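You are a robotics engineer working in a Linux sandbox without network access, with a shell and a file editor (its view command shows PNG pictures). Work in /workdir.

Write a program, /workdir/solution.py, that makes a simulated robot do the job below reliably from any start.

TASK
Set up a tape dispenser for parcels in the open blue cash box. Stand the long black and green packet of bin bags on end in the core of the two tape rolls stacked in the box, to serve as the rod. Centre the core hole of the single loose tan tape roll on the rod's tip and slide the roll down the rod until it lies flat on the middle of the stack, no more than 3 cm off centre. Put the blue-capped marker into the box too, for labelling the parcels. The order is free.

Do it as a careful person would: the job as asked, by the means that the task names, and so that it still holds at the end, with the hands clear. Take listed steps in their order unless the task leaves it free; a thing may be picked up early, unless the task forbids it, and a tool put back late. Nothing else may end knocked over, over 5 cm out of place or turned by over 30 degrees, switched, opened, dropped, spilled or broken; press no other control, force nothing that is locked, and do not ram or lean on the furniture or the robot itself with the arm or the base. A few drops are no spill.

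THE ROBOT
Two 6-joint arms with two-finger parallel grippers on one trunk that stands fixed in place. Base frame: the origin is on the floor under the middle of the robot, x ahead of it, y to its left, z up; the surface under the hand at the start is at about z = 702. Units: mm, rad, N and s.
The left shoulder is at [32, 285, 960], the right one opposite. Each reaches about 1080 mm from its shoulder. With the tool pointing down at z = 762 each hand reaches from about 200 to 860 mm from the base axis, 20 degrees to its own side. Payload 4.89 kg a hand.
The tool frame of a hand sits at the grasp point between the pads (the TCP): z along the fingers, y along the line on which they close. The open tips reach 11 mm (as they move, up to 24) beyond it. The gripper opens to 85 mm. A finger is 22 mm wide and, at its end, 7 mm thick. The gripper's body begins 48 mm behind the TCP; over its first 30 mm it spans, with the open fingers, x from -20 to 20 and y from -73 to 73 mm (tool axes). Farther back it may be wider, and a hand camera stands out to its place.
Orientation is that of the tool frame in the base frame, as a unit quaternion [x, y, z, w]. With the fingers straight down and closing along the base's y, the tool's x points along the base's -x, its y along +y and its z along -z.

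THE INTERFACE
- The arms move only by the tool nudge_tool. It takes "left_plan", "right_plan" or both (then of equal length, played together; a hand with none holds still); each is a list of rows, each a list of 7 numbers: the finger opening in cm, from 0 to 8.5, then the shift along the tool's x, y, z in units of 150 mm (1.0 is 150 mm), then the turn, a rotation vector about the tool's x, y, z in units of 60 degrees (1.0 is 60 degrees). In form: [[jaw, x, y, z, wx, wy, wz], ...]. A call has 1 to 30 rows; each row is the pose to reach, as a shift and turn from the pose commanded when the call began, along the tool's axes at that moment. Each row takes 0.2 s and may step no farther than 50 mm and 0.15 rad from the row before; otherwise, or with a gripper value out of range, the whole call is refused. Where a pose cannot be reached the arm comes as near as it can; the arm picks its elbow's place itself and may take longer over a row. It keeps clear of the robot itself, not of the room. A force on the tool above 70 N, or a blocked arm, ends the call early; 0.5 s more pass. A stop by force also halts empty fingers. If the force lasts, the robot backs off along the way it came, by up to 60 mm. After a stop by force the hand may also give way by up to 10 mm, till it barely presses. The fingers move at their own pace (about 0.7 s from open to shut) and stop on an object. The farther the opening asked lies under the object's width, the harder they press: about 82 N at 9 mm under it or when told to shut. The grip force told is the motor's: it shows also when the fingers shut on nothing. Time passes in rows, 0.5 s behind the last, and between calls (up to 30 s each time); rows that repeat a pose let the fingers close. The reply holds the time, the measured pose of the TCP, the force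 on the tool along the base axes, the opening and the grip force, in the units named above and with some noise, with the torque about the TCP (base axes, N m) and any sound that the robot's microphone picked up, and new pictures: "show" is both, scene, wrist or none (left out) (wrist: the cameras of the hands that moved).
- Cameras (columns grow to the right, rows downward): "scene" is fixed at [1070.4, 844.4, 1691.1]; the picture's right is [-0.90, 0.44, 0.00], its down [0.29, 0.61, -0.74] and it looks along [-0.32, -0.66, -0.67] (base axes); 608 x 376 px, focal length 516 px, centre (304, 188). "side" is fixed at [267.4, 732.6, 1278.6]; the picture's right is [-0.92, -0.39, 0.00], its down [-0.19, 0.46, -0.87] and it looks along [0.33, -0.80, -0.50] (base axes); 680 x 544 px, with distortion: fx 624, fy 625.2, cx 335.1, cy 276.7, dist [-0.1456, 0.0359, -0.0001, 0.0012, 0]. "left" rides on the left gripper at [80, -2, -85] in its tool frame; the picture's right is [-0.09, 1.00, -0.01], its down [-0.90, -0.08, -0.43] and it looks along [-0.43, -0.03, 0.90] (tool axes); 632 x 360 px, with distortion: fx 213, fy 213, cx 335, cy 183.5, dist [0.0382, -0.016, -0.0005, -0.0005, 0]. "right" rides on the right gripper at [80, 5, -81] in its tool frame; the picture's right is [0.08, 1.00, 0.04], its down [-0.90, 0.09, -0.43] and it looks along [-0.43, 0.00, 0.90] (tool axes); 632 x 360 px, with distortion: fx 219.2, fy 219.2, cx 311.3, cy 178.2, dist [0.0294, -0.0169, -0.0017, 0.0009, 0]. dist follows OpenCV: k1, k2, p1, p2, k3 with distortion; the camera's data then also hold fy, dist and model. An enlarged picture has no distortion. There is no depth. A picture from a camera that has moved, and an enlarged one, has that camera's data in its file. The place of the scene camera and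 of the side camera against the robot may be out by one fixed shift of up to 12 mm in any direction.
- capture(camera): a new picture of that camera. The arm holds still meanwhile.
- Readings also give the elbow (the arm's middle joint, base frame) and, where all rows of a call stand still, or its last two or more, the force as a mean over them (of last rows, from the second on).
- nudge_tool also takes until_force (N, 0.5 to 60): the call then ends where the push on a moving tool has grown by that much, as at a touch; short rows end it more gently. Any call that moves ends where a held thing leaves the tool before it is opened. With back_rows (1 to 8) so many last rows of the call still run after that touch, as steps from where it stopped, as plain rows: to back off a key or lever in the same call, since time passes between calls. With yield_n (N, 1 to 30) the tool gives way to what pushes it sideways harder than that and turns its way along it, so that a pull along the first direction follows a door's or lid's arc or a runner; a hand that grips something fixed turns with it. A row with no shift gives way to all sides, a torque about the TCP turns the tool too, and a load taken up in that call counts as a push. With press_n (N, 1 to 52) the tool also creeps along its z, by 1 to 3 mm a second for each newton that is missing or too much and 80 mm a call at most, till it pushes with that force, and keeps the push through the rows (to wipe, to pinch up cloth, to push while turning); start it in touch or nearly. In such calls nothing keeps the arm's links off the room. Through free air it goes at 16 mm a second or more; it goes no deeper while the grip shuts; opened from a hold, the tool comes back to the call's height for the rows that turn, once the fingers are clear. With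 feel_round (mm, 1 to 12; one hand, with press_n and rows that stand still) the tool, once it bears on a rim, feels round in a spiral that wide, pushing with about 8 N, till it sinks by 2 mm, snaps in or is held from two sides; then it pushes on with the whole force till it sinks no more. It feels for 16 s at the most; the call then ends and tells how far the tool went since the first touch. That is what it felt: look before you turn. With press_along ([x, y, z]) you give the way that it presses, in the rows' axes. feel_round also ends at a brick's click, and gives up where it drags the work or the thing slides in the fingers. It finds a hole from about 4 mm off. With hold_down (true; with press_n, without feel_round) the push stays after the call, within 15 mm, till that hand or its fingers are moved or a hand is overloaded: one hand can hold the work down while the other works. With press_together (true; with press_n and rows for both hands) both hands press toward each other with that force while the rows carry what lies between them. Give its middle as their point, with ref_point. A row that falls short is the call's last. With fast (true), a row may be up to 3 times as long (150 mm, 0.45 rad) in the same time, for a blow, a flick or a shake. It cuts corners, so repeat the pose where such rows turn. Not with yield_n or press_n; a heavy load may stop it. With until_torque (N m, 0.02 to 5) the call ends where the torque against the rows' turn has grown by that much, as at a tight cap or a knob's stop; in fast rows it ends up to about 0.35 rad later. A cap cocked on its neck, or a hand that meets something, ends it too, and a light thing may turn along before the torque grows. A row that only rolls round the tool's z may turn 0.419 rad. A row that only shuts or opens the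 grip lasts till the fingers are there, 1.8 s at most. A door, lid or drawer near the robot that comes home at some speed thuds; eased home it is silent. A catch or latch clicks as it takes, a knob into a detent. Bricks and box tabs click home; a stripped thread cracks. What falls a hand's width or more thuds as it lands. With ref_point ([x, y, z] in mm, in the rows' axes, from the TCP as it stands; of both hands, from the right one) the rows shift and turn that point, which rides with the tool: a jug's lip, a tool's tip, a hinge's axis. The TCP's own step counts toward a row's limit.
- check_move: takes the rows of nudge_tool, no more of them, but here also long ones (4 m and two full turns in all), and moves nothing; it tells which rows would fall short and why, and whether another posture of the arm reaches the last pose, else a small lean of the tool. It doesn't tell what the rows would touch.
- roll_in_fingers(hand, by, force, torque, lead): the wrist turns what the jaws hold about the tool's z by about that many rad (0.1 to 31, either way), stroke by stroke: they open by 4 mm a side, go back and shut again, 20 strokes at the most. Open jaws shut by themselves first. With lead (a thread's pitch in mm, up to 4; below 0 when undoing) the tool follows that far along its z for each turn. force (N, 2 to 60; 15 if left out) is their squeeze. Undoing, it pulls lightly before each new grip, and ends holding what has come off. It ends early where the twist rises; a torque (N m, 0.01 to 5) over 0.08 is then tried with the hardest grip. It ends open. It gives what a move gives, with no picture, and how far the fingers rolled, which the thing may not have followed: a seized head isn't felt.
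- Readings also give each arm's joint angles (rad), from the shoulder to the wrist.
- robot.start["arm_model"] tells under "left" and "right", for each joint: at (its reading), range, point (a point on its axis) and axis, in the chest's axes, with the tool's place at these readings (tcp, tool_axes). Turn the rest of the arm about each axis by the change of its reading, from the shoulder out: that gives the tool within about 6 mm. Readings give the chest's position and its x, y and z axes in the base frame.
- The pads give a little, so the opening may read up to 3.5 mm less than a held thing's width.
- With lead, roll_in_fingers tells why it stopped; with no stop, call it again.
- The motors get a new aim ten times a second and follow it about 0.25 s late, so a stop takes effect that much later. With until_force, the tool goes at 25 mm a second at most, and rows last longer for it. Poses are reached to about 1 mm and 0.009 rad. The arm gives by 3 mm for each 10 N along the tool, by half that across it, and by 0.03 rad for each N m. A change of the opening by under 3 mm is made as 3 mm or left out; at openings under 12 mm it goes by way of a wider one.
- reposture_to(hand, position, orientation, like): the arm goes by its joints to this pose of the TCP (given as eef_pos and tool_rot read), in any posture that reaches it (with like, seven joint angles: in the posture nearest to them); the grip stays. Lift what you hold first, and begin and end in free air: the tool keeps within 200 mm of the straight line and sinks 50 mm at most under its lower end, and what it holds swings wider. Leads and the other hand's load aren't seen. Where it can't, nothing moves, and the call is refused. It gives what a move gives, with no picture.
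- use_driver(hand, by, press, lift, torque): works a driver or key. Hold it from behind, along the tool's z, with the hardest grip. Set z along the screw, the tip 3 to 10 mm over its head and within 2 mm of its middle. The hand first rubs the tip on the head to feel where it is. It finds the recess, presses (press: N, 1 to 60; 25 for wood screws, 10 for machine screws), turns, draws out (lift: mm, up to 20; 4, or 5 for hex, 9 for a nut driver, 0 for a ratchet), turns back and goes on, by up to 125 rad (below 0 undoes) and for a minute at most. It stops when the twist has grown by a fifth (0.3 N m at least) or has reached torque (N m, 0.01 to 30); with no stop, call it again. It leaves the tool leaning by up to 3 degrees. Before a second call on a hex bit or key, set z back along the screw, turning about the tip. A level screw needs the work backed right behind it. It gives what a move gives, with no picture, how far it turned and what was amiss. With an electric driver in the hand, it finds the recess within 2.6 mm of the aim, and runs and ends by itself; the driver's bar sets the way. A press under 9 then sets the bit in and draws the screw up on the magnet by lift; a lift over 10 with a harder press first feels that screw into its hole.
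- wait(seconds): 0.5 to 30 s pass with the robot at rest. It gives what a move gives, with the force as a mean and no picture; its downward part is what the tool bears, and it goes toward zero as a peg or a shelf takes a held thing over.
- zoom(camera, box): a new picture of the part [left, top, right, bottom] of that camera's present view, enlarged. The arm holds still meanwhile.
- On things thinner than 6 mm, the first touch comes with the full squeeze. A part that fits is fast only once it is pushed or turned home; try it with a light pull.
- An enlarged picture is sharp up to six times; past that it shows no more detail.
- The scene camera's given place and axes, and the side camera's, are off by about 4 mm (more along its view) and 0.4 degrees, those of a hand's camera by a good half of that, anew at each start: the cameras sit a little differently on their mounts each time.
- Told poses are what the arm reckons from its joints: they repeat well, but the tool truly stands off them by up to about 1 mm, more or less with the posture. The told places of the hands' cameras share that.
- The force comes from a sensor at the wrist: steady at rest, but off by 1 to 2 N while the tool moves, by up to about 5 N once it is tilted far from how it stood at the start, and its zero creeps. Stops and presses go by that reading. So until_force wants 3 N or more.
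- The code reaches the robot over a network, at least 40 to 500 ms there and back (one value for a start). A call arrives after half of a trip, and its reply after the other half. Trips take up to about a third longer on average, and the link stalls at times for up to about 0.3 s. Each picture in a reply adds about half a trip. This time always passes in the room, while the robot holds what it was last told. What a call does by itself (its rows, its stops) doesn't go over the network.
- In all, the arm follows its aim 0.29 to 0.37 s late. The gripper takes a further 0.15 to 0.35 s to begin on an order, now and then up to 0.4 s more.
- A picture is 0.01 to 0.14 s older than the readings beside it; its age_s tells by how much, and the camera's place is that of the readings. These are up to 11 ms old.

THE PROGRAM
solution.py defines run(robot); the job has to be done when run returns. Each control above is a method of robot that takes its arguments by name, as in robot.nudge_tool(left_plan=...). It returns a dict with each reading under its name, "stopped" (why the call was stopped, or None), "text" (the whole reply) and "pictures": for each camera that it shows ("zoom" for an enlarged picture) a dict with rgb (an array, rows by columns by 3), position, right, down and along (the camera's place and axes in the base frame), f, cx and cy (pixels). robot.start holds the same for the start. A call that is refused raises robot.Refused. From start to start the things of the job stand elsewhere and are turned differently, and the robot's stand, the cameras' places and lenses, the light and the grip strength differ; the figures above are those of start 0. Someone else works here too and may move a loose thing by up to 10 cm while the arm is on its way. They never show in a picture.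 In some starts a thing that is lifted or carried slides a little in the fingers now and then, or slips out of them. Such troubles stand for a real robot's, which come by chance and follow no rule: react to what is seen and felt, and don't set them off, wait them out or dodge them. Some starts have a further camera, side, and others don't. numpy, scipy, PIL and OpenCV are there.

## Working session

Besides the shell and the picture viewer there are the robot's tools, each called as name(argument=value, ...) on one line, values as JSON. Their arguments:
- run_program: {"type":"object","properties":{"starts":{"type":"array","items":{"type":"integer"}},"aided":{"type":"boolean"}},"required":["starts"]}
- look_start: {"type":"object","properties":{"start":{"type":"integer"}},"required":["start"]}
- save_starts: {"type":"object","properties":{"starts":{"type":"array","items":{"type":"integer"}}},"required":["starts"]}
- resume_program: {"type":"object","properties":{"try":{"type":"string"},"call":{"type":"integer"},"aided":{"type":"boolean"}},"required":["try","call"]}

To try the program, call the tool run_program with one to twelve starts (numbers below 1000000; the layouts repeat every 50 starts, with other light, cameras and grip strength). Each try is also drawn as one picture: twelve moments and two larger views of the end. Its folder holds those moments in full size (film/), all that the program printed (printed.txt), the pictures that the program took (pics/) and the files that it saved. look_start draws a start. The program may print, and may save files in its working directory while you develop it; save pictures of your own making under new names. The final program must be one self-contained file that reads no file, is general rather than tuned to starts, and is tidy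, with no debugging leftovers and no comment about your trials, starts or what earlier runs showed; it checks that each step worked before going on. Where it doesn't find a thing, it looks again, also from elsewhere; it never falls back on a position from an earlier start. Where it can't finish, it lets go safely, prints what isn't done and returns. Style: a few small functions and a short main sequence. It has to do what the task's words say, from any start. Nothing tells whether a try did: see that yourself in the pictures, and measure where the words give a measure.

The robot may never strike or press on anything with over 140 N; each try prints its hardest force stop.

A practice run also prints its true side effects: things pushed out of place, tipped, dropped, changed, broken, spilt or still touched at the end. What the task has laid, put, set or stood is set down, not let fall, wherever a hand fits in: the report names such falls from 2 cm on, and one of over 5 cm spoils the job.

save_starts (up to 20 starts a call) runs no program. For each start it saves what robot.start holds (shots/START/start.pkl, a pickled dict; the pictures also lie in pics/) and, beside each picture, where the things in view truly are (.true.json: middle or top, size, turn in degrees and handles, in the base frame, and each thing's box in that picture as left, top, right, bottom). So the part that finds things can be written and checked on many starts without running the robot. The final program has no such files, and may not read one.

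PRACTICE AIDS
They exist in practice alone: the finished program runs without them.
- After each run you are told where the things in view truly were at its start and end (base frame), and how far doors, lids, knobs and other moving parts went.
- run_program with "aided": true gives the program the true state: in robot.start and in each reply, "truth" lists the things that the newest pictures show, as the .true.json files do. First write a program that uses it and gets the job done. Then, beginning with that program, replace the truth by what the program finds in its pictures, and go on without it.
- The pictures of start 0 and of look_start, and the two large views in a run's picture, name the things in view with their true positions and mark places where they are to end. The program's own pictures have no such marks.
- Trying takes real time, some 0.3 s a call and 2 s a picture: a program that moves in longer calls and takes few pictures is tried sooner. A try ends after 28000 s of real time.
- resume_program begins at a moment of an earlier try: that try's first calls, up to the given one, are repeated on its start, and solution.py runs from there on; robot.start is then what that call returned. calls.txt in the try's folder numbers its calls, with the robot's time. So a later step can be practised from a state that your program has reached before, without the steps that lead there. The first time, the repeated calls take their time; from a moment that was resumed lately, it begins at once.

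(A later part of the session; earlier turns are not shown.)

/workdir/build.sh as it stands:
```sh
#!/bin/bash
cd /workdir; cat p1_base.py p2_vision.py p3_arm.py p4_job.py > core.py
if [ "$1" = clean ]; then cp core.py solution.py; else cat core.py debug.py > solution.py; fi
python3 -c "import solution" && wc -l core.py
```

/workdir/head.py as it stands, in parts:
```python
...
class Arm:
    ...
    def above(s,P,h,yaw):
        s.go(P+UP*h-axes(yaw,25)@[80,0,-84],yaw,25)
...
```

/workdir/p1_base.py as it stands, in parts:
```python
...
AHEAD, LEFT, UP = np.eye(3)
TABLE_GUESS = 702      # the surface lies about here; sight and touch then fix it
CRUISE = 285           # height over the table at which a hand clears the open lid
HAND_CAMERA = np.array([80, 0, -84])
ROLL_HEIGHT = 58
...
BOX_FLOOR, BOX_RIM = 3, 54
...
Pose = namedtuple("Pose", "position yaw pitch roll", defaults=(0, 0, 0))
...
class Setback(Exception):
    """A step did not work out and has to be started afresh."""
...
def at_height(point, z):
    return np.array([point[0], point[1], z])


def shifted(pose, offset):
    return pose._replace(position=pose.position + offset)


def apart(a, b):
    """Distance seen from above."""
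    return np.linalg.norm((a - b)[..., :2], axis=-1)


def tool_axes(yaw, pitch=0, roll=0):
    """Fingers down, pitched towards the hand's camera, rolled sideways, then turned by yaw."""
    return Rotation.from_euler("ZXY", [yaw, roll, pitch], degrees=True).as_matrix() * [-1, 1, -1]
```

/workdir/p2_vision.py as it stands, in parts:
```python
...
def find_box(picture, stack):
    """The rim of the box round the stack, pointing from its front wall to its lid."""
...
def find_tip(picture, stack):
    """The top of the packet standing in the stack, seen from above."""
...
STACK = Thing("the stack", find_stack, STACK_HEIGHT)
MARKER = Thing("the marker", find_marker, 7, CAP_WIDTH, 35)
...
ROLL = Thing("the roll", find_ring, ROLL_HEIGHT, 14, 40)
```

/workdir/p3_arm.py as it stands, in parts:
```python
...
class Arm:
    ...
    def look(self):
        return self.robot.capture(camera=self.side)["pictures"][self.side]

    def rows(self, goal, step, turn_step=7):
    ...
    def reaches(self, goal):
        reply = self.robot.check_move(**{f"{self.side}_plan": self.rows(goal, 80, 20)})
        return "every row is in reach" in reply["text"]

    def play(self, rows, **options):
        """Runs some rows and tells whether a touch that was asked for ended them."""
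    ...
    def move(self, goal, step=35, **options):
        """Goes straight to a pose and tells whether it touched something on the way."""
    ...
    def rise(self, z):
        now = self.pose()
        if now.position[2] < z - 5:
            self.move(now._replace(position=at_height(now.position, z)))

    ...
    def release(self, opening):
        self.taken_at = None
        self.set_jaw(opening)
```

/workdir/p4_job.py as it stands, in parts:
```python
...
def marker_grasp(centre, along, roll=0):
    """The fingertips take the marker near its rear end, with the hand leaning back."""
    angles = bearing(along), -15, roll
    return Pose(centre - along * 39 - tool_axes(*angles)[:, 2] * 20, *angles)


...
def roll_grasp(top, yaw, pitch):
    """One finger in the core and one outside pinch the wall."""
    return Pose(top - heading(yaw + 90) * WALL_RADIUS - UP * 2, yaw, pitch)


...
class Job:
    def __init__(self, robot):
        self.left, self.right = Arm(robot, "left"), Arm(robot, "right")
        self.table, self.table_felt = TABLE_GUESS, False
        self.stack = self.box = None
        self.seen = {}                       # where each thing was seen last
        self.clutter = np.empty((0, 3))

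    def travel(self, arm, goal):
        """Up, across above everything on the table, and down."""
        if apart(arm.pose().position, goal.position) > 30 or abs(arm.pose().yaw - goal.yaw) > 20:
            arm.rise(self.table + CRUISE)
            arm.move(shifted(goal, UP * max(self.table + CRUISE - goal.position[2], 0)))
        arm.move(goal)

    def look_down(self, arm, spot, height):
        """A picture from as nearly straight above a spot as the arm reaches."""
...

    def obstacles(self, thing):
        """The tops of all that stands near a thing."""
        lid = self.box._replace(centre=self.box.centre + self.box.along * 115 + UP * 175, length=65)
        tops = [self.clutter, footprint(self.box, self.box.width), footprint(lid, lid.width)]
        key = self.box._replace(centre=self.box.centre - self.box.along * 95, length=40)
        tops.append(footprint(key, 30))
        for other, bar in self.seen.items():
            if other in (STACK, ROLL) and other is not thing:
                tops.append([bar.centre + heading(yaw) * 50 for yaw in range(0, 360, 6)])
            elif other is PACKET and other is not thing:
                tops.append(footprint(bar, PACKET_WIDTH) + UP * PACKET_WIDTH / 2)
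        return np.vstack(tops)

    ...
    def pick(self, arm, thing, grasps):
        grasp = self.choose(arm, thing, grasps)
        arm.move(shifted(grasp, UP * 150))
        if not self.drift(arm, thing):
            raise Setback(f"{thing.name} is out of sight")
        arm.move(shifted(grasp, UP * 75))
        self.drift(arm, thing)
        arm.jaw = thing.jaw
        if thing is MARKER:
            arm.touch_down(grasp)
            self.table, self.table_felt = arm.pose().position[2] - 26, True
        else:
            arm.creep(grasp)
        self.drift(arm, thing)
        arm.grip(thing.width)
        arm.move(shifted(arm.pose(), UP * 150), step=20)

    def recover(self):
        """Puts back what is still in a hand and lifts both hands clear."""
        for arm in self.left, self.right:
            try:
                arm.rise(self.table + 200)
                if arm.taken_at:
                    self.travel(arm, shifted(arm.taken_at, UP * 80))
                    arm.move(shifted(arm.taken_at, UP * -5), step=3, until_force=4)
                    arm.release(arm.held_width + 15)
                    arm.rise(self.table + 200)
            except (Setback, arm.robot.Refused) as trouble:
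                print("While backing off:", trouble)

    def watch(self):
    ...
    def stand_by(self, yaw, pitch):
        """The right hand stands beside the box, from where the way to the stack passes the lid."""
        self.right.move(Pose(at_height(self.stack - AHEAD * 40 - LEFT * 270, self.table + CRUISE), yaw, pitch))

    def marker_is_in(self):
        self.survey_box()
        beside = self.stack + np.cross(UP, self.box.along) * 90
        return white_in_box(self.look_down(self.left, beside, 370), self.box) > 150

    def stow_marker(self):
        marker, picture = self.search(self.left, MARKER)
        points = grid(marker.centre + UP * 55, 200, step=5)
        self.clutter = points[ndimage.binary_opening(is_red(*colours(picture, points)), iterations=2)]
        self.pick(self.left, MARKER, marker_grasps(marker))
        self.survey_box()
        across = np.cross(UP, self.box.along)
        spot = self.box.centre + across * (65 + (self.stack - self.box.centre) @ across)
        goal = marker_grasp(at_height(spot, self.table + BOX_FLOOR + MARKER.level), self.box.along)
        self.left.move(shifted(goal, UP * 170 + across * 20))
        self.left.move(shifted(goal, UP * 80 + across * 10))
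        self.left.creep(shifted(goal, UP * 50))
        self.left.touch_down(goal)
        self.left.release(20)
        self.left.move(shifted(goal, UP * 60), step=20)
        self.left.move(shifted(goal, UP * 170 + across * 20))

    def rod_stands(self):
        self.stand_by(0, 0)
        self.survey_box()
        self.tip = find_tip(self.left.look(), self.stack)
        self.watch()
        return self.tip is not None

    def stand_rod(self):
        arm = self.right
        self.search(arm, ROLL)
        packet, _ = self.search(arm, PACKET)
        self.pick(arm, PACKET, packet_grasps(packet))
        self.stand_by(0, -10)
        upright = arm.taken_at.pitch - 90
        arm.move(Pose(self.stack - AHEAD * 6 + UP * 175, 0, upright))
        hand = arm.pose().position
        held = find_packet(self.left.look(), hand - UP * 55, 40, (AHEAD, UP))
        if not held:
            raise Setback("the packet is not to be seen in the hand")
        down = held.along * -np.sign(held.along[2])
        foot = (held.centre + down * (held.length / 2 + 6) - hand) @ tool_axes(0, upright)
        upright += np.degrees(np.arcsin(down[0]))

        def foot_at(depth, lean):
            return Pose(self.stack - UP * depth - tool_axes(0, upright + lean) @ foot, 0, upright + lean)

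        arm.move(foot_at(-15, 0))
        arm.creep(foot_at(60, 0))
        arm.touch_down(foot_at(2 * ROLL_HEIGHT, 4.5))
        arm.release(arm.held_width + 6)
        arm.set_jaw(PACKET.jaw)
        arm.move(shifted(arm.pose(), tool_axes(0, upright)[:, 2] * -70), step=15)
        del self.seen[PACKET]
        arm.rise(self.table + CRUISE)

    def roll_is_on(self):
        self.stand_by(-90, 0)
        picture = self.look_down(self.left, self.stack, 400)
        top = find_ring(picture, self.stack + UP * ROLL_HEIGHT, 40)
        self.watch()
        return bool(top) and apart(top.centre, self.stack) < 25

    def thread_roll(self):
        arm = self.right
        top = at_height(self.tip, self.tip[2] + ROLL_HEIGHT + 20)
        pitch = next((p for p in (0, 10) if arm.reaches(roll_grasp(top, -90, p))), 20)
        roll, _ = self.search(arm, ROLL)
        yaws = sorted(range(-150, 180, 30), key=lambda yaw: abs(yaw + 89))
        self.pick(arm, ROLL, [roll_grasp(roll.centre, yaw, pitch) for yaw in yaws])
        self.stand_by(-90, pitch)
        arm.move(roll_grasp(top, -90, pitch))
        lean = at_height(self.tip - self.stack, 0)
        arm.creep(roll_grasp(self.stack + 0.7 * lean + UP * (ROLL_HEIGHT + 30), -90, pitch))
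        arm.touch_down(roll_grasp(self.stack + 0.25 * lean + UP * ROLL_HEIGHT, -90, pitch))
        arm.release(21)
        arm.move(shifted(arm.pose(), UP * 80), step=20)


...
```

View /workdir/runs/007_start1/film.png

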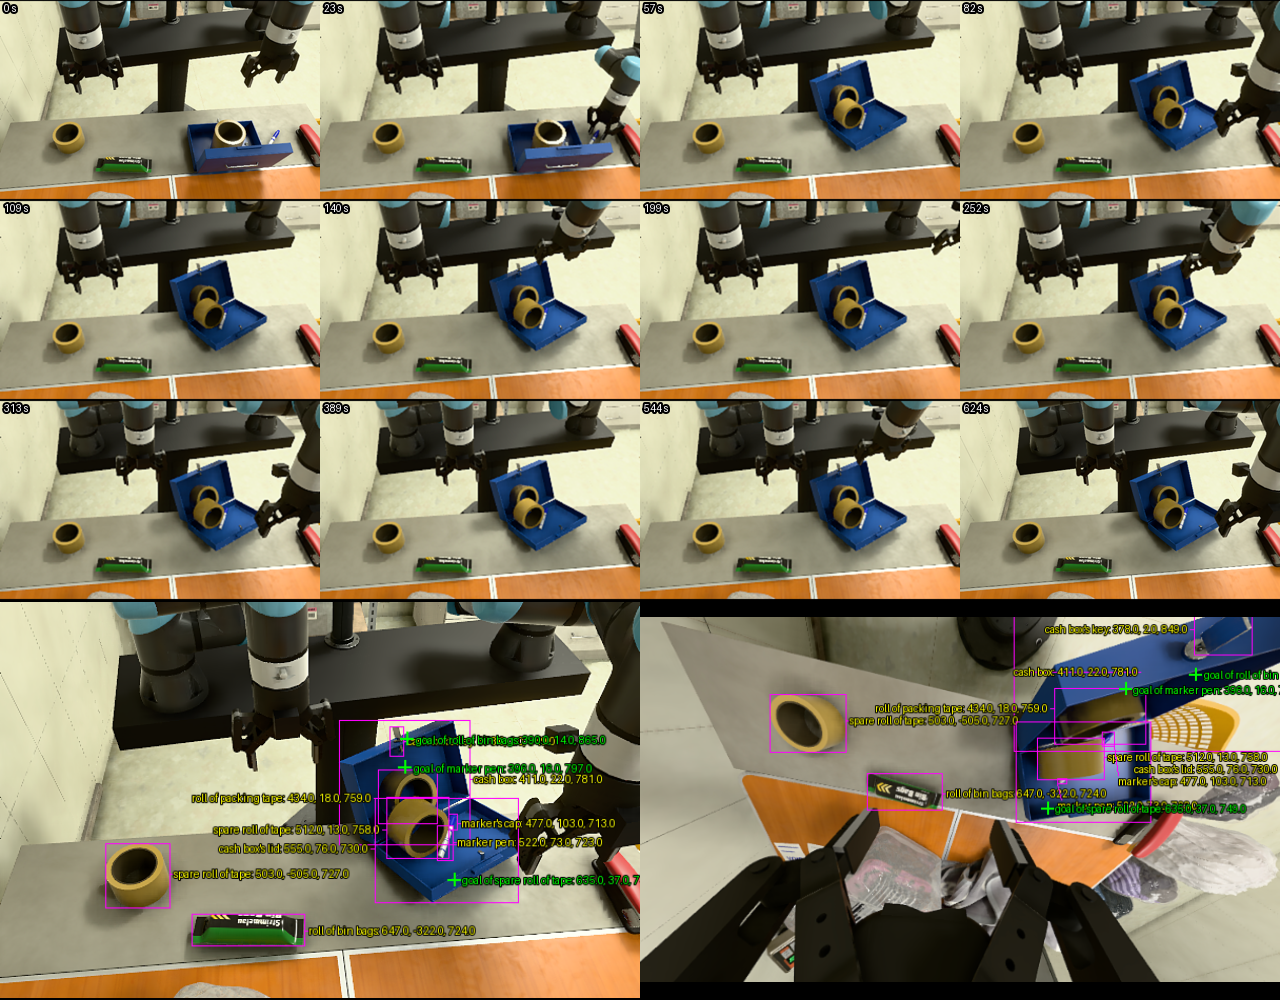

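```bash
cd /workdir && cat > lg.sh <<'EOF'
#!/bin/bash
# lg.sh run from to : log between two clock times
awk -v a=${2:-0} -v b=${3:-9999} '/^[0-9]/{t=$1} t>=a&&t<=b' /workdir/runs/$1/log.txt | sed 's/marker_is_in\///;s/stow_marker\///;s/stand_rod\///;s/thread_roll\///;s/survey_box\///;s/ z-\?0.00//g;s/ a0 l0//g;s/find_//g;s/ r-\?0 / /;s/, /,/g' | grep -v -e 'rise' -e '  check' | cut -c1-${W:-200}
EOF
chmod +x lg.sh; ./lg.sh 007_start1 28 39; echo; ./lg.sh 007_start4 102 260 | grep -v -e look_down -e '| box' -e watch
```

```text
28.4 l pick [618,250,875] y-50 p-15 o14.1 g69 F[-1,1,0] 
32.5 l search/look_down [692,36,1043] y-0 p20 o14.1 g69 F[-2,-1,-1] 
  shot 8 [('marker pe',[723,35,997],-1,54)] | ring [646.0,36.1,817.9] w78.2 | box [634.7,36.6,752.9] a-6 l156 w236.3
34.2 l search/look_down [692,36,962] y0 p20 o14.1 g69 F[-2,0,0] 
  shot 9 [('spare rol',[560,39,788],90,0),('marker pe',[724,36,917],-1,56),('roll of p',[560,39,730],90,0)] | ring [562.3,39.4,817.9] w78.7 | box [545.5,38.4,752.9] a0 l154 w234.0 | box [545.5,38.4,75
36.6 l stow_marker [502,125,898] y0 p-15 o14.1 g69 F[0,1,1] 
38.0 l stow_marker [502,115,807] y-0 p-15 o14.1 g70 F[0,1,1] 

102.3 r pick/creep [650,-80,727] y-64 p28 o72.0 g0 F[0,0,0] 
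  shot 27  | packet [626.9,-29.3,721.6] a-64 l174 w16.1
104.1 r pick/grip/set_jaw [650,-80,728] y-64 p28 o46.8 g18 F[0,0,0] 
106.3 r pick [650,-81,878] y-64 p28 o46.8 g18 F[0,1,-1] 
109.2 r stand_by [639,-58,980] y-0 p-10 o46.8 g18 F[0,0,-2] 
111.7 r stand_rod [672,212,989] y0 p-62 o46.8 g18 F[-2,-1,0] 
  shot 28 [('roll of b',[679,212,932],-121,90)] | packet [677.7,211.9,926.6] a0 z1.00 l156 w30.0
112.7 r stand_rod [673,213,976] y-0 p-63 o46.8 g18 F[-2,0,0] 
116.3 r creep [673,212,901] y-0 p-62 o46.8 g18 F[-1,0,0] 
118.8 r touch_down/creep [685,212,860] y0 p-58 o46.8 g18 F[-1,0,0] 
121.2 r touch_down [685,212,848] y0 p-58 o46.8 g18 F[-1,0,2] TOUCH
122.0 r touch_down [684,213,849] y0 p-57 o46.8 g18 F[-1,0,0] 
123.3 r release/set_jaw [684,213,849] y0 p-57 o53.3 g0 F[-1,0,1] 
125.0 r set_jaw [684,213,849] y0 p-57 o72.4 g0 F[-1,0,1] 
126.7 r stand_rod [623,212,882] y0 p-57 o72.4 g0 F[0,0,1] 
130.5 r rod_stands/stand_by [638,-58,981] y-0 p-0 o72.4 g0 F[0,0,0] 
  shot 31  | tip [692.2,210.5,881.6]
143.7 r roll_is_on/stand_by [640,-58,981] y-90 p-0 o72.4 g0 F[0,0,0] 
  shot 32  | ring None
  shot 33  | ring [832.2,-344.3,753.6] w77.9
  shot 34  | ring [832.2,-343.5,753.6] w78.4
160.6 r pick [789,-342,902] y-90 p0 o85.3 g0 F[0,0,0] 
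  shot 35  | ring [833.3,-342.4,753.6] w78.9
162.0 r pick [790,-344,827] y-90 p0 o85.3 g0 F[0,0,0] 
  shot 36  | ring [833.7,-342.3,753.6] w79.2
165.8 r pick/creep [790,-344,750] y-90 p0 o40.0 g0 F[0,-1,0] 
  shot 37  | ring [833.5,-342.4,753.6] w79.6
167.6 r pick/grip/set_jaw [790,-344,750] y-90 p0 o14.4 g22 F[0,0,0] 
169.9 r pick [789,-344,901] y-90 p0 o14.4 g22 F[0,0,-2] 
172.4 r stand_by [639,-59,980] y-90 p-0 o4.3 g0 F[0,-1,0] stopped in row 10 (right hand): the held thing left the tool; the commanded pose is now th
>> Setback: it slipped out of the fingers
173.3 r roll_is_on/stand_by [640,-58,981] y-90 p-0 o4.3 g0 F[0,-1,0] 
  shot 38 [('spare rol',[787,-253,724],-63,180)] | ring None
  shot 39  | ring [787.8,-255.3,753.6] w77.7
  shot 40  | ring [787.8,-253.9,753.6] w78.4
190.4 r pick [745,-254,902] y-90 p0 o85.3 g0 F[0,-1,0] 
  shot 41  | ring [788.8,-253.2,753.6] w78.9
191.8 r pick [745,-254,826] y-90 p0 o85.3 g0 F[-1,0,1] 
  shot 42  | ring [788.9,-253.2,753.6] w79.3
195.7 r pick/creep [746,-254,752] y-90 p0 o40.0 g0 F[0,0,1] 
  shot 43  | ring [788.5,-252.8,753.6] w79.2
197.5 r pick/grip/set_jaw [746,-254,752] y-90 p0 o14.4 g18 F[-1,0,1] 
199.9 r pick [745,-254,902] y-90 p0 o14.4 g18 F[0,0,-2] 
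202.2 r stand_by [641,-57,980] y-90 p0 o14.4 g19 F[0,0,-2] 
203.4 r thread_roll [644,54,970] y-90 p-0 o6.1 g0 F[0,-1,0] stopped in row 4 (right hand): the held thing left the tool; the commanded pose is now the
>> Setback: it slipped out of the fingers
204.9 r roll_is_on/stand_by [641,-58,980] y-90 p0 o6.1 g0 F[0,0,0] 
  shot 44  | ring None
  shot 45  | ring [684.5,-14.9,753.6] w77.9
  shot 46  | ring [685.3,-12.7,753.6] w78.4
223.4 r pick [644,-13,902] y-90 p0 o85.0 g0 F[0,0,0] 
  shot 47  | ring [686.1,-11.9,753.6] w79.0
224.8 r pick [642,-13,826] y-90 p-0 o85.0 g0 F[0,0,0] 
  shot 48  | ring [686.1,-11.8,753.6] w79.3
228.6 r pick/creep [643,-12,752] y-90 p-0 o40.0 g0 F[0,0,0] 
  shot 49  | ring [686.1,-11.5,753.6] w79.4
230.4 r pick/grip/set_jaw [643,-12,752] y-90 p0 o14.4 g22 F[0,0,0] 
232.7 r pick [643,-12,902] y-90 p0 o14.4 g22 F[0,0,-2] 
234.0 r stand_by [641,-57,981] y-90 p-0 o14.4 g22 F[0,0,-2] 
236.2 r thread_roll [648,210,957] y-90 p0 o14.4 g21 F[0,-1,-1] 
239.2 r creep [646,211,901] y-90 p-0 o14.4 g22 F[0,0,-1] 
240.6 r touch_down/creep [640,212,884] y-90 p0 o14.4 g22 F[0,0,-1] 
243.2 r touch_down [640,212,870] y-90 p0 o14.4 g22 F[0,0,0] TOUCH
244.1 r touch_down [641,212,872] y-90 p-0 o14.4 g22 F[0,0,-2] 
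245.6 r release/set_jaw [641,212,872] y-90 p-0 o20.9 g0 F[0,0,0] 
247.1 r thread_roll [641,212,952] y-90 p-0 o20.9 g0 F[-1,0,0] 
249.4 r roll_is_on/stand_by [639,-59,980] y-90 p0 o20.9 g0 F[0,0,0] 
  shot 50 [('spare rol',[683,211,843],-65,180)] | ring [683.9,209.3,872.6] w80.2
```

```bash
cd /workdir && python3 - <<'EOF'
s=open('p4_job.py').read()
a=s.index('    def travel(');b=s.index('    def obstacles(')
s=s[:a]+'''    def look_down(self, arm, spot):
        """A picture from as nearly straight above a spot as the empty hand reaches."""
        arm.rise(self.table + CRUISE)
        arm.jaw = 85
        for pitch, back in (20, 0), (10, 0), (0, 80), (-15, 200), (-25, 330):
            camera = at_height(spot, self.table + 405) - AHEAD * back
            pose = Pose(camera - tool_axes(0, pitch) @ HAND_CAMERA, 0, pitch)
            if arm.reaches(pose):
                break
        arm.move(pose)
        return arm.look()

    def search(self, arm, thing):
        """Looks where the thing was last, then over the table, till it is seen from right above."""
        side = 1 if arm is self.left else -1
        spots = [np.array([x, side * y, 0]) for x in (660, 500, 820) for y in (280, 520, 40)]
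        for spot in ([self.seen[thing].centre] if thing in self.seen else []) + spots:
            for _ in range(3):
                picture = self.look_down(arm, spot)
                found = thing.find(picture, at_height(spot, self.table + thing.level), 300)
                if not found:
                    break
                if apart(found.centre, spot) < 30:
                    self.seen[thing] = found
                    return found, picture
                spot = found.centre
        raise Setback(f"{thing.name} is nowhere to be seen")

    def survey_box(self):
        ring, picture = self.search(self.left, STACK)
        self.stack, self.box = ring.centre, find_box(picture, ring.centre)
        self.tip = find_tip(picture, self.stack)

'''+s[b:]
s=s.replace("self.table, self.table_felt = TABLE_GUESS, False","self.table = TABLE_GUESS").replace("self.stack = self.box = None","self.stack = self.box = self.tip = None")
s=s.replace("self.table, self.table_felt = arm.pose().position[2] - 26, True","self.table = arm.pose().position[2] - 26")
s=s.replace('''        arm.move(shifted(arm.pose(), UP * 150), step=20)
''','')
s=s.replace('''                arm.rise(self.table + 200)
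                if arm.taken_at:
                    self.travel(arm, shifted(arm.taken_at, UP * 80))
                    arm.move(shifted(arm.taken_at, UP * -5), step=3, until_force=4)
                    arm.release(arm.held_width + 15)
                    arm.rise(self.table + 200)
''','''                if arm.taken_at:
                    arm.rise(self.table + CRUISE + 15)
                    arm.move(shifted(arm.taken_at, UP * 250))
                    arm.move(shifted(arm.taken_at, UP * 80))
                    arm.move(shifted(arm.taken_at, UP * -5), step=3, until_force=4)
                    arm.release(arm.held_width + 15)
                arm.rise(self.table + CRUISE)
''')
a=s.index('        self.survey_box()\n        across');b=s.index('        self.left.move(shifted(goal, UP * 80 +')
s=s[:a]+'''        across = np.cross(UP, self.box.along)
        spot = self.box.centre + across * (65 + (self.stack - self.box.centre) @ across)
        goal = marker_grasp(at_height(spot, self.table + BOX_FLOOR + MARKER.level), self.box.along)
        self.left.rise(self.table + 115)
        self.left.move(shifted(goal, UP * 90 + across * 170))
'''+s[b:]
s=s.replace("self.look_down(self.left, beside, 370)","self.look_down(self.left, beside)").replace("self.stack, 400)","self.stack)")
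s=s.replace('''        self.search(arm, ROLL)
        packet''','''        if ROLL not in self.seen:
            self.search(arm, ROLL)
        packet''')
s=s.replace('''        self.stand_by(0, -10)
''','''        arm.rise(self.table + 130)
        self.stand_by(0, -10)
''')
s=s.replace('''        self.stand_by(-90, pitch)
''','''        beside = at_height(self.stack - LEFT * 215 - AHEAD * 10, self.table + ROLL_HEIGHT + 25)
        if roll.centre[1] < beside[1]:
            arm.rise(beside[2])
            arm.move(roll_grasp(beside, -90, pitch))
        arm.rise(top[2])
''')
open('p4_job.py','w').write(s)
s=open('p3_arm.py').read()
s=s.replace("self.move(now._replace(position=at_height(now.position, z)))","self.play(self.rows(now._replace(position=at_height(now.position, z)), 35))")
open('p3_arm.py','w').write(s)
EOF
sed -i 's/tries=8/tries=5/' p4_job.py; ./build.sh
```

```text
596 core.py
```

run_program(starts=[0,1,3,6,7,8], aided=true)

```text
start 0: the program ran to its end; ended at 216 s after 134 calls; force stops 0; side effects: none; picture: runs/008_start0/film.png
truly, at the start (base frame, mm): roll of bin bags middle [593.0, -257.0, 728.0], turned -28.0 degrees; cash box middle [705.0, 122.0, 730.0], turned -94.0 degrees; spare roll of tape middle [755.0, -363.0, 731.0], turned 52.0 degrees; spare roll of tape middle [714.0, 121.0, 792.0], turned 86.0 degrees; marker pen middle [717.0, 294.0, 709.0], turned -51.0 degrees; cash box's key middle [625.0, 121.0, 734.0], turned to -0.0 degrees (shut 0.0, open 90.0); cash box's lid middle [834.0, 112.0, 834.0], turned to 105.0 degrees (shut 0.0, open 105.0); roll of packing tape middle [714.0, 121.0, 734.0], turned 86.0 degrees; marker's cap middle [680.0, 337.0, 709.0], turned -51.0 degrees
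truly, at the end (base frame, mm): roll of bin bags middle [723.0, 120.0, 799.0], turned -3.0 degrees; cash box middle [705.0, 122.0, 730.0], turned -94.0 degrees; spare roll of tape middle [718.0, 119.0, 850.0], turned 52.0 degrees; spare roll of tape middle [716.0, 120.0, 792.0], turned 86.0 degrees; marker pen middle [716.0, 180.0, 711.0], turned -95.0 degrees; stapler arm middle [700.0, 440.0, 745.0], turned to -0.0 degrees (shut 0.0, open 9.0); stapler middle [702.0, 440.0, 719.0], turned -161.0 degrees; cash box's lid middle [834.0, 112.0, 834.0], turned to 105.0 degrees (shut 0.0, open 105.0); marker's cap middle [659.0, 186.0, 712.0], turned -95.0 degrees; roll of packing tape middle [714.0, 121.0, 734.0], turned 86.0 degrees; cash box's key middle [625.0, 121.0, 734.0], turned to -0.0 degrees (shut 0.0, open 90.0)
truly, parts that move: cash box's key turns from 0 (shut) to 90 (open) degrees: -0 at the start, -0 to -0 on the way, -0 at the end; cash box's lid turns from 0 (shut) to 105 (open) degrees: 105 at the start, 105 to 105 on the way, 105 at the end; stapler arm turns from 0 (shut) to 9 (open) degrees: -0 at the start, -0 to -0 on the way, -0 at the end
Setback: the packet has been moved

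start 1: the program ran to its end; ended at 164 s after 119 calls; force stops 0; side effects: none; picture: runs/008_start1/film.png
truly, at the start (base frame, mm): roll of bin bags middle [647.0, -322.0, 724.0], turned -102.0 degrees; cash box middle [636.0, 37.0, 726.0], turned -96.0 degrees; spare roll of tape middle [503.0, -505.0, 727.0], turned -67.0 degrees; spare roll of tape middle [645.0, 36.0, 788.0], turned 84.0 degrees; marker pen middle [651.0, 209.0, 705.0], turned -50.0 degrees; cash box's lid middle [761.0, 24.0, 827.0], turned to 105.0 degrees (shut 0.0, open 105.0); roll of packing tape middle [645.0, 36.0, 730.0], turned 84.0 degrees; cash box's key middle [558.0, 38.0, 730.0], turned to -0.0 degrees (shut 0.0, open 90.0); marker's cap middle [616.0, 252.0, 706.0], turned -50.0 degrees; stapler arm middle [689.0, 344.0, 742.0], turned to -0.0 degrees (shut 0.0, open 9.0); stapler middle [691.0, 344.0, 715.0], turned 174.0 degrees
truly, at the end (base frame, mm): roll of bin bags middle [654.0, 38.0, 793.0], turned 2.0 degrees; cash box middle [636.0, 37.0, 726.0], turned -96.0 degrees; spare roll of tape middle [649.0, 36.0, 846.0], turned -66.0 degrees; spare roll of tape middle [646.0, 36.0, 788.0], turned 84.0 degrees; marker pen middle [648.0, 99.0, 708.0], turned -96.0 degrees; stapler arm middle [689.0, 344.0, 742.0], turned to -0.0 degrees (shut 0.0, open 9.0); stapler middle [691.0, 344.0, 715.0], turned 174.0 degrees; cash box's lid middle [761.0, 24.0, 827.0], turned to 105.0 degrees (shut 0.0, open 105.0); marker's cap middle [593.0, 105.0, 708.0], turned -96.0 degrees; roll of packing tape middle [645.0, 36.0, 730.0], turned 84.0 degrees; cash box's key middle [558.0, 38.0, 730.0], turned to -0.0 degrees (shut 0.0, open 90.0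); striped scarf middle [1002.0, -375.0, 844.0], its own corners [[842.0, -363.0, 818.0], [936.0, -230.0, 808.0], [936.0, -228.0, 824.0], [838.0, -362.0, 839.0]], 26% lying open
truly, parts that move: cash box's lid turns from 0 (shut) to 105 (open) degrees: 105 at the start, 105 to 105 on the way, 105 at the end; cash box's key turns from 0 (shut) to 90 (open) degrees: -0 at the start, -0 to -0 on the way, -0 at the end; stapler arm turns from 0 (shut) to 9 (open) degrees: -0 at the start, -0 to -0 on the way, -0 at the end

start 3: the program ran to its end; ended at 307 s after 219 calls; force stops 0; side effects: none; picture: runs/008_start3/film.png
truly, at the start (base frame, mm): roll of bin bags middle [695.0, -159.0, 726.0], turned 92.0 degrees; cash box middle [658.0, 144.0, 727.0], turned -94.0 degrees; spare roll of tape middle [671.0, -335.0, 730.0], turned -20.0 degrees; spare roll of tape middle [666.0, 144.0, 790.0], turned 86.0 degrees; marker pen middle [668.0, 322.0, 707.0], turned 19.0 degrees; cash box's key middle [581.0, 142.0, 731.0], turned to -0.0 degrees (shut 0.0, open 90.0); marker's cap middle [650.0, 372.0, 707.0], turned 19.0 degrees; stapler arm middle [653.0, 453.0, 743.0], turned to -0.0 degrees (shut 0.0, open 9.0); roll of packing tape middle [666.0, 144.0, 732.0], turned 86.0 degrees; stapler middle [654.0, 454.0, 717.0], turned -148.0 degrees; cash box's lid middle [780.0, 137.0, 827.0], turned to 105.0 degrees (shut 0.0, open 105.0)
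truly, at the end (base frame, mm): roll of bin bags middle [686.0, 141.0, 778.0], turned 176.0 degrees; cash box middle [658.0, 144.0, 727.0], turned -94.0 degrees; spare roll of tape middle [671.0, -335.0, 730.0], turned -20.0 degrees; spare roll of tape middle [699.0, 141.0, 795.0], turned 88.0 degrees; marker pen middle [664.0, 208.0, 710.0], turned 85.0 degrees; cash box's lid middle [780.0, 137.0, 827.0], turned to 105.0 degrees (shut 0.0, open 105.0); roll of packing tape middle [668.0, 143.0, 735.0], turned 87.0 degrees; cash box's key middle [581.0, 142.0, 731.0], turned to -0.0 degrees (shut 0.0, open 90.0); striped scarf middle [1040.0, -252.0, 846.0], its own corners [[880.0, -247.0, 820.0], [968.0, -109.0, 810.0], [968.0, -108.0, 826.0], [875.0, -246.0, 841.0]], 26% lying open; marker's cap middle [610.0, 212.0, 710.0], turned 85.0 degrees; folded pyjama trousers middle [1022.0, -270.0, 805.0]; clear plastic bag middle [1047.0, -277.0, 792.0]; folded joggers middle [1031.0, -268.0, 776.0]
truly, parts that move: cash box's key turns from 0 (shut) to 90 (open) degrees: -0 at the start, -0 to -0 on the way, -0 at the end; stapler arm turns from 0 (shut) to 9 (open) degrees: -0 at the start, -0 to -0 on the way, -0 at the end; cash box's lid turns from 0 (shut) to 105 (open) degrees: 105 at the start, 105 to 105 on the way, 105 at the end
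Setback: it slipped out of the fingers
Setback: it slipped out of the fingers
Setback: it slipped out of the fingers
Setback: it slipped out of the fingers
Setback: it slipped out of the fingers
Setback: the stack is nowhere to be seen
Not done: the packet does not stand in the stack, and the roll is not on it.

start 6: the program ran to its end; ended at 224 s after 138 calls; force stops 0; side effects: none; picture: runs/008_start6/film.png
truly, at the start (base frame, mm): roll of bin bags middle [614.0, -254.0, 736.0], turned 109.0 degrees; cash box middle [684.0, 125.0, 738.0], turned -91.0 degrees; spare roll of tape middle [751.0, -323.0, 739.0], turned -131.0 degrees; spare roll of tape middle [693.0, 125.0, 800.0], turned 89.0 degrees; marker pen middle [690.0, 304.0, 717.0], turned -135.0 degrees; cash box's key middle [604.0, 120.0, 742.0], turned to -0.0 degrees (shut 0.0, open 90.0); marker's cap middle [651.0, 345.0, 717.0], turned -135.0 degrees; stapler arm middle [682.0, 424.0, 754.0], turned to -0.0 degrees (shut 0.0, open 9.0); roll of packing tape middle [693.0, 125.0, 742.0], turned 89.0 degrees; cash box's lid middle [814.0, 122.0, 843.0], turned to 105.0 degrees (shut 0.0, open 105.0); stapler middle [683.0, 424.0, 727.0], turned 165.0 degrees
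truly, at the end (base frame, mm): roll of bin bags middle [701.0, 123.0, 808.0], turned 3.0 degrees; cash box middle [684.0, 125.0, 738.0], turned -91.0 degrees; spare roll of tape middle [698.0, 123.0, 858.0], turned -131.0 degrees; spare roll of tape middle [693.0, 125.0, 800.0], turned 89.0 degrees; marker pen middle [695.0, 188.0, 720.0], turned -91.0 degrees; stapler arm middle [682.0, 424.0, 754.0], turned to -0.0 degrees (shut 0.0, open 9.0); cash box's lid middle [814.0, 122.0, 843.0], turned to 105.0 degrees (shut 0.0, open 105.0); stapler middle [683.0, 424.0, 727.0], turned 165.0 degrees; cash box's key middle [604.0, 120.0, 742.0], turned to -0.0 degrees (shut 0.0, open 90.0); marker's cap middle [638.0, 190.0, 720.0], turned -91.0 degrees; roll of packing tape middle [693.0, 125.0, 742.0], turned 89.0 degrees
truly, parts that move: cash box's key turns from 0 (shut) to 90 (open) degrees: -0 at the start, -0 to -0 on the way, -0 at the end; stapler arm turns from 0 (shut) to 9 (open) degrees: -0 at the start, -0 to -0 on the way, -0 at the end; cash box's lid turns from 0 (shut) to 105 (open) degrees: 105 at the start, 105 to 105 on the way, 105 at the end
Setback: something is in the way

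start 7: the program ran to its end; ended at 209 s after 119 calls; force stops 0; side effects: none; picture: runs/008_start7/film.png
truly, at the start (base frame, mm): roll of bin bags middle [601.0, -98.0, 721.0], turned 33.0 degrees; cash box middle [635.0, 123.0, 723.0], turned -90.0 degrees; spare roll of tape middle [515.0, -309.0, 725.0], turned 53.0 degrees; spare roll of tape middle [643.0, 123.0, 786.0], turned 90.0 degrees; marker pen middle [630.0, 296.0, 702.0], turned -47.0 degrees; stapler arm middle [644.0, 427.0, 738.0], turned to -0.0 degrees (shut 0.0, open 9.0); marker's cap middle [590.0, 335.0, 703.0], turned -47.0 degrees; stapler middle [645.0, 427.0, 712.0], turned 174.0 degrees; cash box's lid middle [761.0, 124.0, 825.0], turned to 105.0 degrees (shut 0.0, open 105.0); cash box's key middle [556.0, 116.0, 727.0], turned to -0.0 degrees (shut 0.0, open 90.0); roll of packing tape middle [643.0, 123.0, 728.0], turned 90.0 degrees
truly, at the end (base frame, mm): roll of bin bags middle [653.0, 122.0, 791.0], turned -176.0 degrees; cash box middle [635.0, 123.0, 723.0], turned -90.0 degrees; spare roll of tape middle [649.0, 119.0, 844.0], turned 56.0 degrees; spare roll of tape middle [646.0, 122.0, 786.0], turned 91.0 degrees; marker pen middle [639.0, 182.0, 705.0], turned -89.0 degrees; stapler arm middle [644.0, 427.0, 738.0], turned to -0.0 degrees (shut 0.0, open 9.0); cash box's lid middle [761.0, 124.0, 825.0], turned to 105.0 degrees (shut 0.0, open 105.0); stapler middle [645.0, 427.0, 712.0], turned 174.0 degrees; cash box's key middle [556.0, 116.0, 727.0], turned to -0.0 degrees (shut 0.0, open 90.0); marker's cap middle [583.0, 182.0, 705.0], turned -89.0 degrees; roll of packing tape middle [643.0, 123.0, 728.0], turned 90.0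 degrees
truly, parts that move: stapler arm turns from 0 (shut) to 9 (open) degrees: -0 at the start, -0 to -0 on the way, -0 at the end; cash box's lid turns from 0 (shut) to 105 (open) degrees: 105 at the start, 105 to 105 on the way, 105 at the end; cash box's key turns from 0 (shut) to 90 (open) degrees: -0 at the start, -0 to -0 on the way, -0 at the end

start 8: the program ran to its end; ended at 183 s after 134 calls; force stops 0; side effects: none; picture: runs/008_start8/film.png
truly, at the start (base frame, mm): roll of bin bags middle [598.0, -175.0, 735.0], turned -61.0 degrees; cash box middle [712.0, 77.0, 737.0], turned -95.0 degrees; spare roll of tape middle [748.0, -348.0, 738.0], turned 123.0 degrees; spare roll of tape middle [721.0, 76.0, 799.0], turned 85.0 degrees; marker pen middle [726.0, 249.0, 716.0], turned -52.0 degrees; cash box's key middle [631.0, 78.0, 741.0], turned to -0.0 degrees (shut 0.0, open 90.0); cash box's lid middle [840.0, 65.0, 841.0], turned to 105.0 degrees (shut 0.0, open 105.0); roll of packing tape middle [721.0, 76.0, 741.0], turned 85.0 degrees; marker's cap middle [690.0, 293.0, 716.0], turned -52.0 degrees; stapler arm middle [677.0, 393.0, 750.0], turned to -0.0 degrees (shut 0.0, open 9.0); stapler middle [678.0, 392.0, 725.0], turned 165.0 degrees
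truly, at the end (base frame, mm): roll of bin bags middle [728.0, 76.0, 806.0], turned -1.0 degrees; cash box middle [712.0, 77.0, 737.0], turned -95.0 degrees; spare roll of tape middle [725.0, 77.0, 857.0], turned 122.0 degrees; spare roll of tape middle [721.0, 76.0, 799.0], turned 85.0 degrees; marker pen middle [725.0, 137.0, 718.0], turned -96.0 degrees; stapler arm middle [677.0, 393.0, 750.0], turned to -0.0 degrees (shut 0.0, open 9.0); cash box's lid middle [840.0, 65.0, 841.0], turned to 105.0 degrees (shut 0.0, open 105.0); stapler middle [678.0, 392.0, 725.0], turned 165.0 degrees; marker's cap middle [669.0, 144.0, 719.0], turned -96.0 degrees; roll of packing tape middle [721.0, 76.0, 741.0], turned 85.0 degrees; cash box's key middle [631.0, 78.0, 741.0], turned to -0.0 degrees (shut 0.0, open 90.0); striped scarf middle [1081.0, -332.0, 854.0], its own corners [[921.0, -321.0, 828.0], [1014.0, -187.0, 819.0], [1014.0, -185.0, 834.0], [916.0, -320.0, 850.0]], 26% lying open
truly, parts that move: cash box's key turns from 0 (shut) to 90 (open) degrees: -0 at the start, -0 to -0 on the way, -0 at the end; cash box's lid turns from 0 (shut) to 105 (open) degrees: 105 at the start, 105 to 105 on the way, 105 at the end; stapler arm turns from 0 (shut) to 9 (open) degrees: -0 at the start, -0 to -0 on the way, -0 at the end
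Setback: the roll has been moved
```

```bash
cd /workdir && ./lg.sh 008_start3 0 275 | grep -v -e look_down -e '  | ring.*box' -e watch -e 'o85' -e '  | marker' -e '  | white' | cut -c1-150; echo; ./lg.sh 008_start6 | grep -B5 -A4 'in the way'
```

```text
  shot 0 [('roll of b',[695,-159,726],92,2),('spare rol',[671,-335,730],-20,0),('spare rol',[666,144,790],86,0),('marker pe',[668,322,707],19,90),('ro
20.9 l pick/touch_down/creep [650,366,742] y-69 p-15 o34.8 g0 F[0,1,2] 
23.9 l pick/touch_down [650,367,726] y-69 p-15 o34.8 g0 F[0,1,3] TOUCH
25.0 l pick/touch_down [650,367,727] y-69 p-15 o34.8 g0 F[0,1,2] 
27.3 l pick/grip/set_jaw [650,367,727] y-69 p-15 o12.7 g33 F[0,1,2] 
>> Setback: it slipped out of the fingers
  shot 8 [('marker pe',[669,318,707],23,90)] | ring [664.5,142.5,819.8] w79.9 | box [653.7,141.5,754.8] a-4 l155 w235.1 | box [653.7,141.5,754.8] a-4 
48.4 l pick/touch_down/creep [649,362,741] y-66 p-15 o35.6 g0 F[0,1,2] 
51.1 l pick/touch_down [649,362,726] y-66 p-15 o35.6 g0 F[0,1,2] TOUCH
52.2 l pick/touch_down [648,363,728] y-67 p-15 o35.6 g0 F[0,1,1] 
54.6 l pick/grip/set_jaw [648,363,728] y-66 p-15 o12.7 g34 F[0,2,1] 
58.8 l stow_marker [627,380,821] y-4 p-15 o12.7 g34 F[0,0,1] 
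60.7 l stow_marker [614,221,811] y-4 p-15 o12.7 g34 F[0,0,1] 
62.9 l creep [615,211,781] y-4 p-15 o12.7 g33 F[0,1,1] 
65.2 l touch_down/creep [615,211,745] y-4 p-15 o12.7 g34 F[0,0,0] 
68.0 l touch_down [614,212,730] y-4 p-15 o12.7 g34 F[0,1,2] TOUCH
69.1 l touch_down [614,211,732] y-4 p-15 o12.7 g33 F[0,1,1] 
70.8 l release/set_jaw [614,211,732] y-4 p-15 o20.0 g0 F[0,1,1] 
72.3 l stow_marker [614,211,791] y-4 p-15 o20.0 g0 F[0,1,1] 
74.2 l stow_marker [616,231,901] y-4 p-15 o20.0 g0 F[0,0,0] 
  shot 14 [('marker pe',[664,208,710],85,90)] | ring [664.1,142.3,820.5] w79.8 | box [653.4,141.2,755.5] a-4 l155 w234.5 | box [653.4,141.2,755.5] a-4
  shot 17  | tip None
  shot 18  | ring [675.3,-332.7,759.5] w78.1
  shot 19  | ring [675.0,-332.4,759.5] w77.7
  shot 20  | packet [700.0,-161.1,727.5] a-89 l174 w19.6
  shot 21  | packet [700.3,-157.1,727.5] a-88 l176 w16.7
  shot 22  | packet [700.1,-163.3,727.5] a-89 l176 w15.8
  shot 23  | packet [699.6,-163.2,727.5] a-89 l174 w15.4
108.2 r pick/creep [702,-214,734] y-89 p28 o72.3 g0 F[-1,-2,-2] 
  shot 24  | packet [699.1,-162.4,727.5] a-88 l173 w14.9
111.1 r pick/grip/set_jaw [702,-214,734] y-89 p28 o47.6 g50 F[-1,-2,-2] 
114.6 r stand_by [670,-178,895] y-52 p12 o41.6 g0 F[-1,0,0] stopped in row 6 (right hand): the held thing left the tool; the commanded pose is now the
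>> Setback: it slipped out of the fingers
118.6 r rod_stands/stand_by [625,-128,986] y-0 p0 o41.6 g0 F[0,0,-1] 
  shot 25 [('roll of b',[655,-148,726],107,2)] | ring [664.3,142.3,820.5] w79.7 | box [653.4,141.1,755.5] a-4 l155 w234.7 | box [653.4,141.1,755.5] a-
  shot 26  | tip None
  shot 27  | packet [660.7,-146.0,727.5] a-73 l177 w16.3
  shot 28  | packet [660.5,-145.8,727.5] a-73 l177 w16.7
  shot 29  | packet [661.0,-150.9,727.5] a-73 l176 w16.8
  shot 30  | packet [661.5,-151.0,727.5] a-73 l174 w16.4
142.4 r pick/creep [677,-200,734] y-73 p28 o72.0 g0 F[-1,-2,-1] 
  shot 31  | packet [660.8,-152.3,727.5] a-73 l168 w15.4
145.4 r pick/grip/set_jaw [677,-201,734] y-73 p28 o47.3 g50 F[-1,-2,-1] 
>> Setback: it slipped out of the fingers
152.1 r rod_stands/stand_by [624,-127,986] y0 p-0 o40.8 g0 F[0,0,0] 
  shot 32 [('roll of b',[663,-148,726],106,2)] | ring [664.4,142.4,820.5] w79.9 | box [653.6,141.2,755.5] a-4 l155 w234.6 | box [653.6,141.2,755.5] a-
  shot 33  | tip None
  shot 34  | packet [667.7,-147.0,727.5] a-75 l178 w17.4
  shot 35  | packet [667.8,-151.6,727.5] a-75 l177 w16.3
  shot 36  | packet [667.8,-151.7,727.5] a-75 l175 w16.9
173.8 r pick/creep [683,-201,734] y-75 p28 o72.0 g0 F[-2,-2,-2] 
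  shot 37  | packet [668.3,-151.2,727.5] a-75 l172 w15.4
176.8 r pick/grip/set_jaw [683,-201,734] y-75 p28 o47.6 g51 F[-2,-2,-2] 
>> Setback: it slipped out of the fingers
183.5 r rod_stands/stand_by [625,-128,987] y0 p0 o41.6 g0 F[0,0,0] 
  shot 38 [('roll of b',[663,-152,726],104,2)] | ring [664.5,142.3,820.5] w79.7 | box [653.7,141.1,755.5] a-4 l155 w234.9 | box [653.7,141.1,755.5] a-
  shot 39  | tip None
  shot 40  | packet [668.5,-150.4,727.5] a-77 l178 w17.1
199.2 r pick [682,-205,884] y-77 p28 o84.8 g0 F[-1,-2,-2] 
  shot 41  | packet [668.8,-155.6,727.5] a-77 l177 w16.2
201.1 r pick [681,-205,808] y-76 p28 o84.8 g0 F[-1,-2,-2] 
  shot 42  | packet [668.9,-155.6,727.5] a-77 l175 w16.4
205.3 r pick/creep [681,-205,734] y-77 p28 o71.5 g0 F[-1,-2,-2] 
  shot 43  | packet [668.9,-155.7,727.5] a-77 l172 w15.2
208.3 r pick/grip/set_jaw [681,-205,734] y-77 p28 o47.6 g51 F[-1,-2,-2] 
>> Setback: it slipped out of the fingers
214.9 r rod_stands/stand_by [625,-128,987] y-0 p-0 o40.8 g0 F[0,0,0] 
  shot 44 [('roll of b',[662,-156,726],101,2)] | ring [664.5,142.2,820.5] w79.8 | box [653.5,140.9,755.5] a-4 l155 w234.8 | box [653.5,140.9,755.5] a-
  shot 45  | tip None
  shot 46  | packet [666.9,-154.2,727.5] a-80 l177 w17.3
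  shot 47  | packet [666.2,-159.6,727.5] a-80 l177 w16.5
  shot 48  | packet [666.8,-159.5,727.5] a-80 l175 w16.4
236.7 r pick/creep [677,-209,734] y-80 p28 o72.3 g0 F[-1,-2,-1] 
  shot 49  | packet [667.2,-159.2,727.5] a-80 l172 w15.4
239.7 r pick/grip/set_jaw [677,-209,734] y-79 p28 o47.6 g50 F[-1,-1,-2] 
244.7 r stand_by [625,-128,986] y-0 p-10 o47.6 g51 F[0,0,-3] 
247.2 r stand_rod [658,142,997] y0 p-62 o47.6 g50 F[2,-1,-5] 
  shot 50 [('roll of b',[665,143,940],113,90)] | packet [663.3,142.4,931.1] a0 z1.00 l158 w28.0
248.6 r stand_rod [659,142,985] y0 p-62 o47.6 g51 F[2,-2,-5] 
252.5 r creep [658,142,911] y0 p-62 o47.6 g50 F[2,-1,-5] 
255.2 r touch_down/creep [671,142,869] y-0 p-58 o47.6 g50 F[2,-1,-5] 
258.5 r touch_down [671,142,850] y-0 p-58 o47.6 g51 F[2,-1,-3] TOUCH
259.6 r touch_down [670,142,852] y0 p-57 o47.6 g50 F[1,-2,-5] 
261.3 r release/set_jaw [670,142,852] y0 p-57 o53.6 g1 F[2,-1,-3] 
263.2 r set_jaw [670,142,852] y0 p-57 o72.3 g0 F[2,-1,-3] 
265.1 r stand_rod [608,143,885] y0 p-57 o72.3 g0 F[2,-1,-3] 
269.3 r rod_stands/stand_by [624,-128,987] y0 p0 o72.3 g0 F[0,0,-1] 
  shot 51 [('roll of b',[686,141,778],176,53),('spare rol',[699,141,795],88,17),('roll of p',[668,143,735],87,3)] | ring [707.0,138.6,820.5] w79.7 | b

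150.4 r pick [710,-322,920] y-90 p-0 o84.8 g0 F[0,0,1] 
  shot 24  | ring [751.7,-321.8,772.3] w78.5
152.5 r pick [710,-322,845] y-90 p-0 o85.2 g0 F[0,0,1] 
  shot 25  | ring [751.4,-322.0,772.3] w78.7
156.5 r pick/creep [710,-322,791] y-90 p-0 o40.5 g0 F[0,-1,1] TOUCH
>> Setback: something is in the way
161.0 r roll_is_on/stand_by [653,-146,1000] y-90 p0 o40.5 g0 F[0,-1,0] 
165.6 l roll_is_on/look_down [741,124,1012] y0 p20 o85.2 g0 F[0,1,1] 
  shot 26 [('spare rol',[736,-377,739],-131,0)] | ring None
170.2 l roll_is_on/watch [695,359,1049] y-90 p-40 o85.2 g0 F[-2,1,-2] 
```

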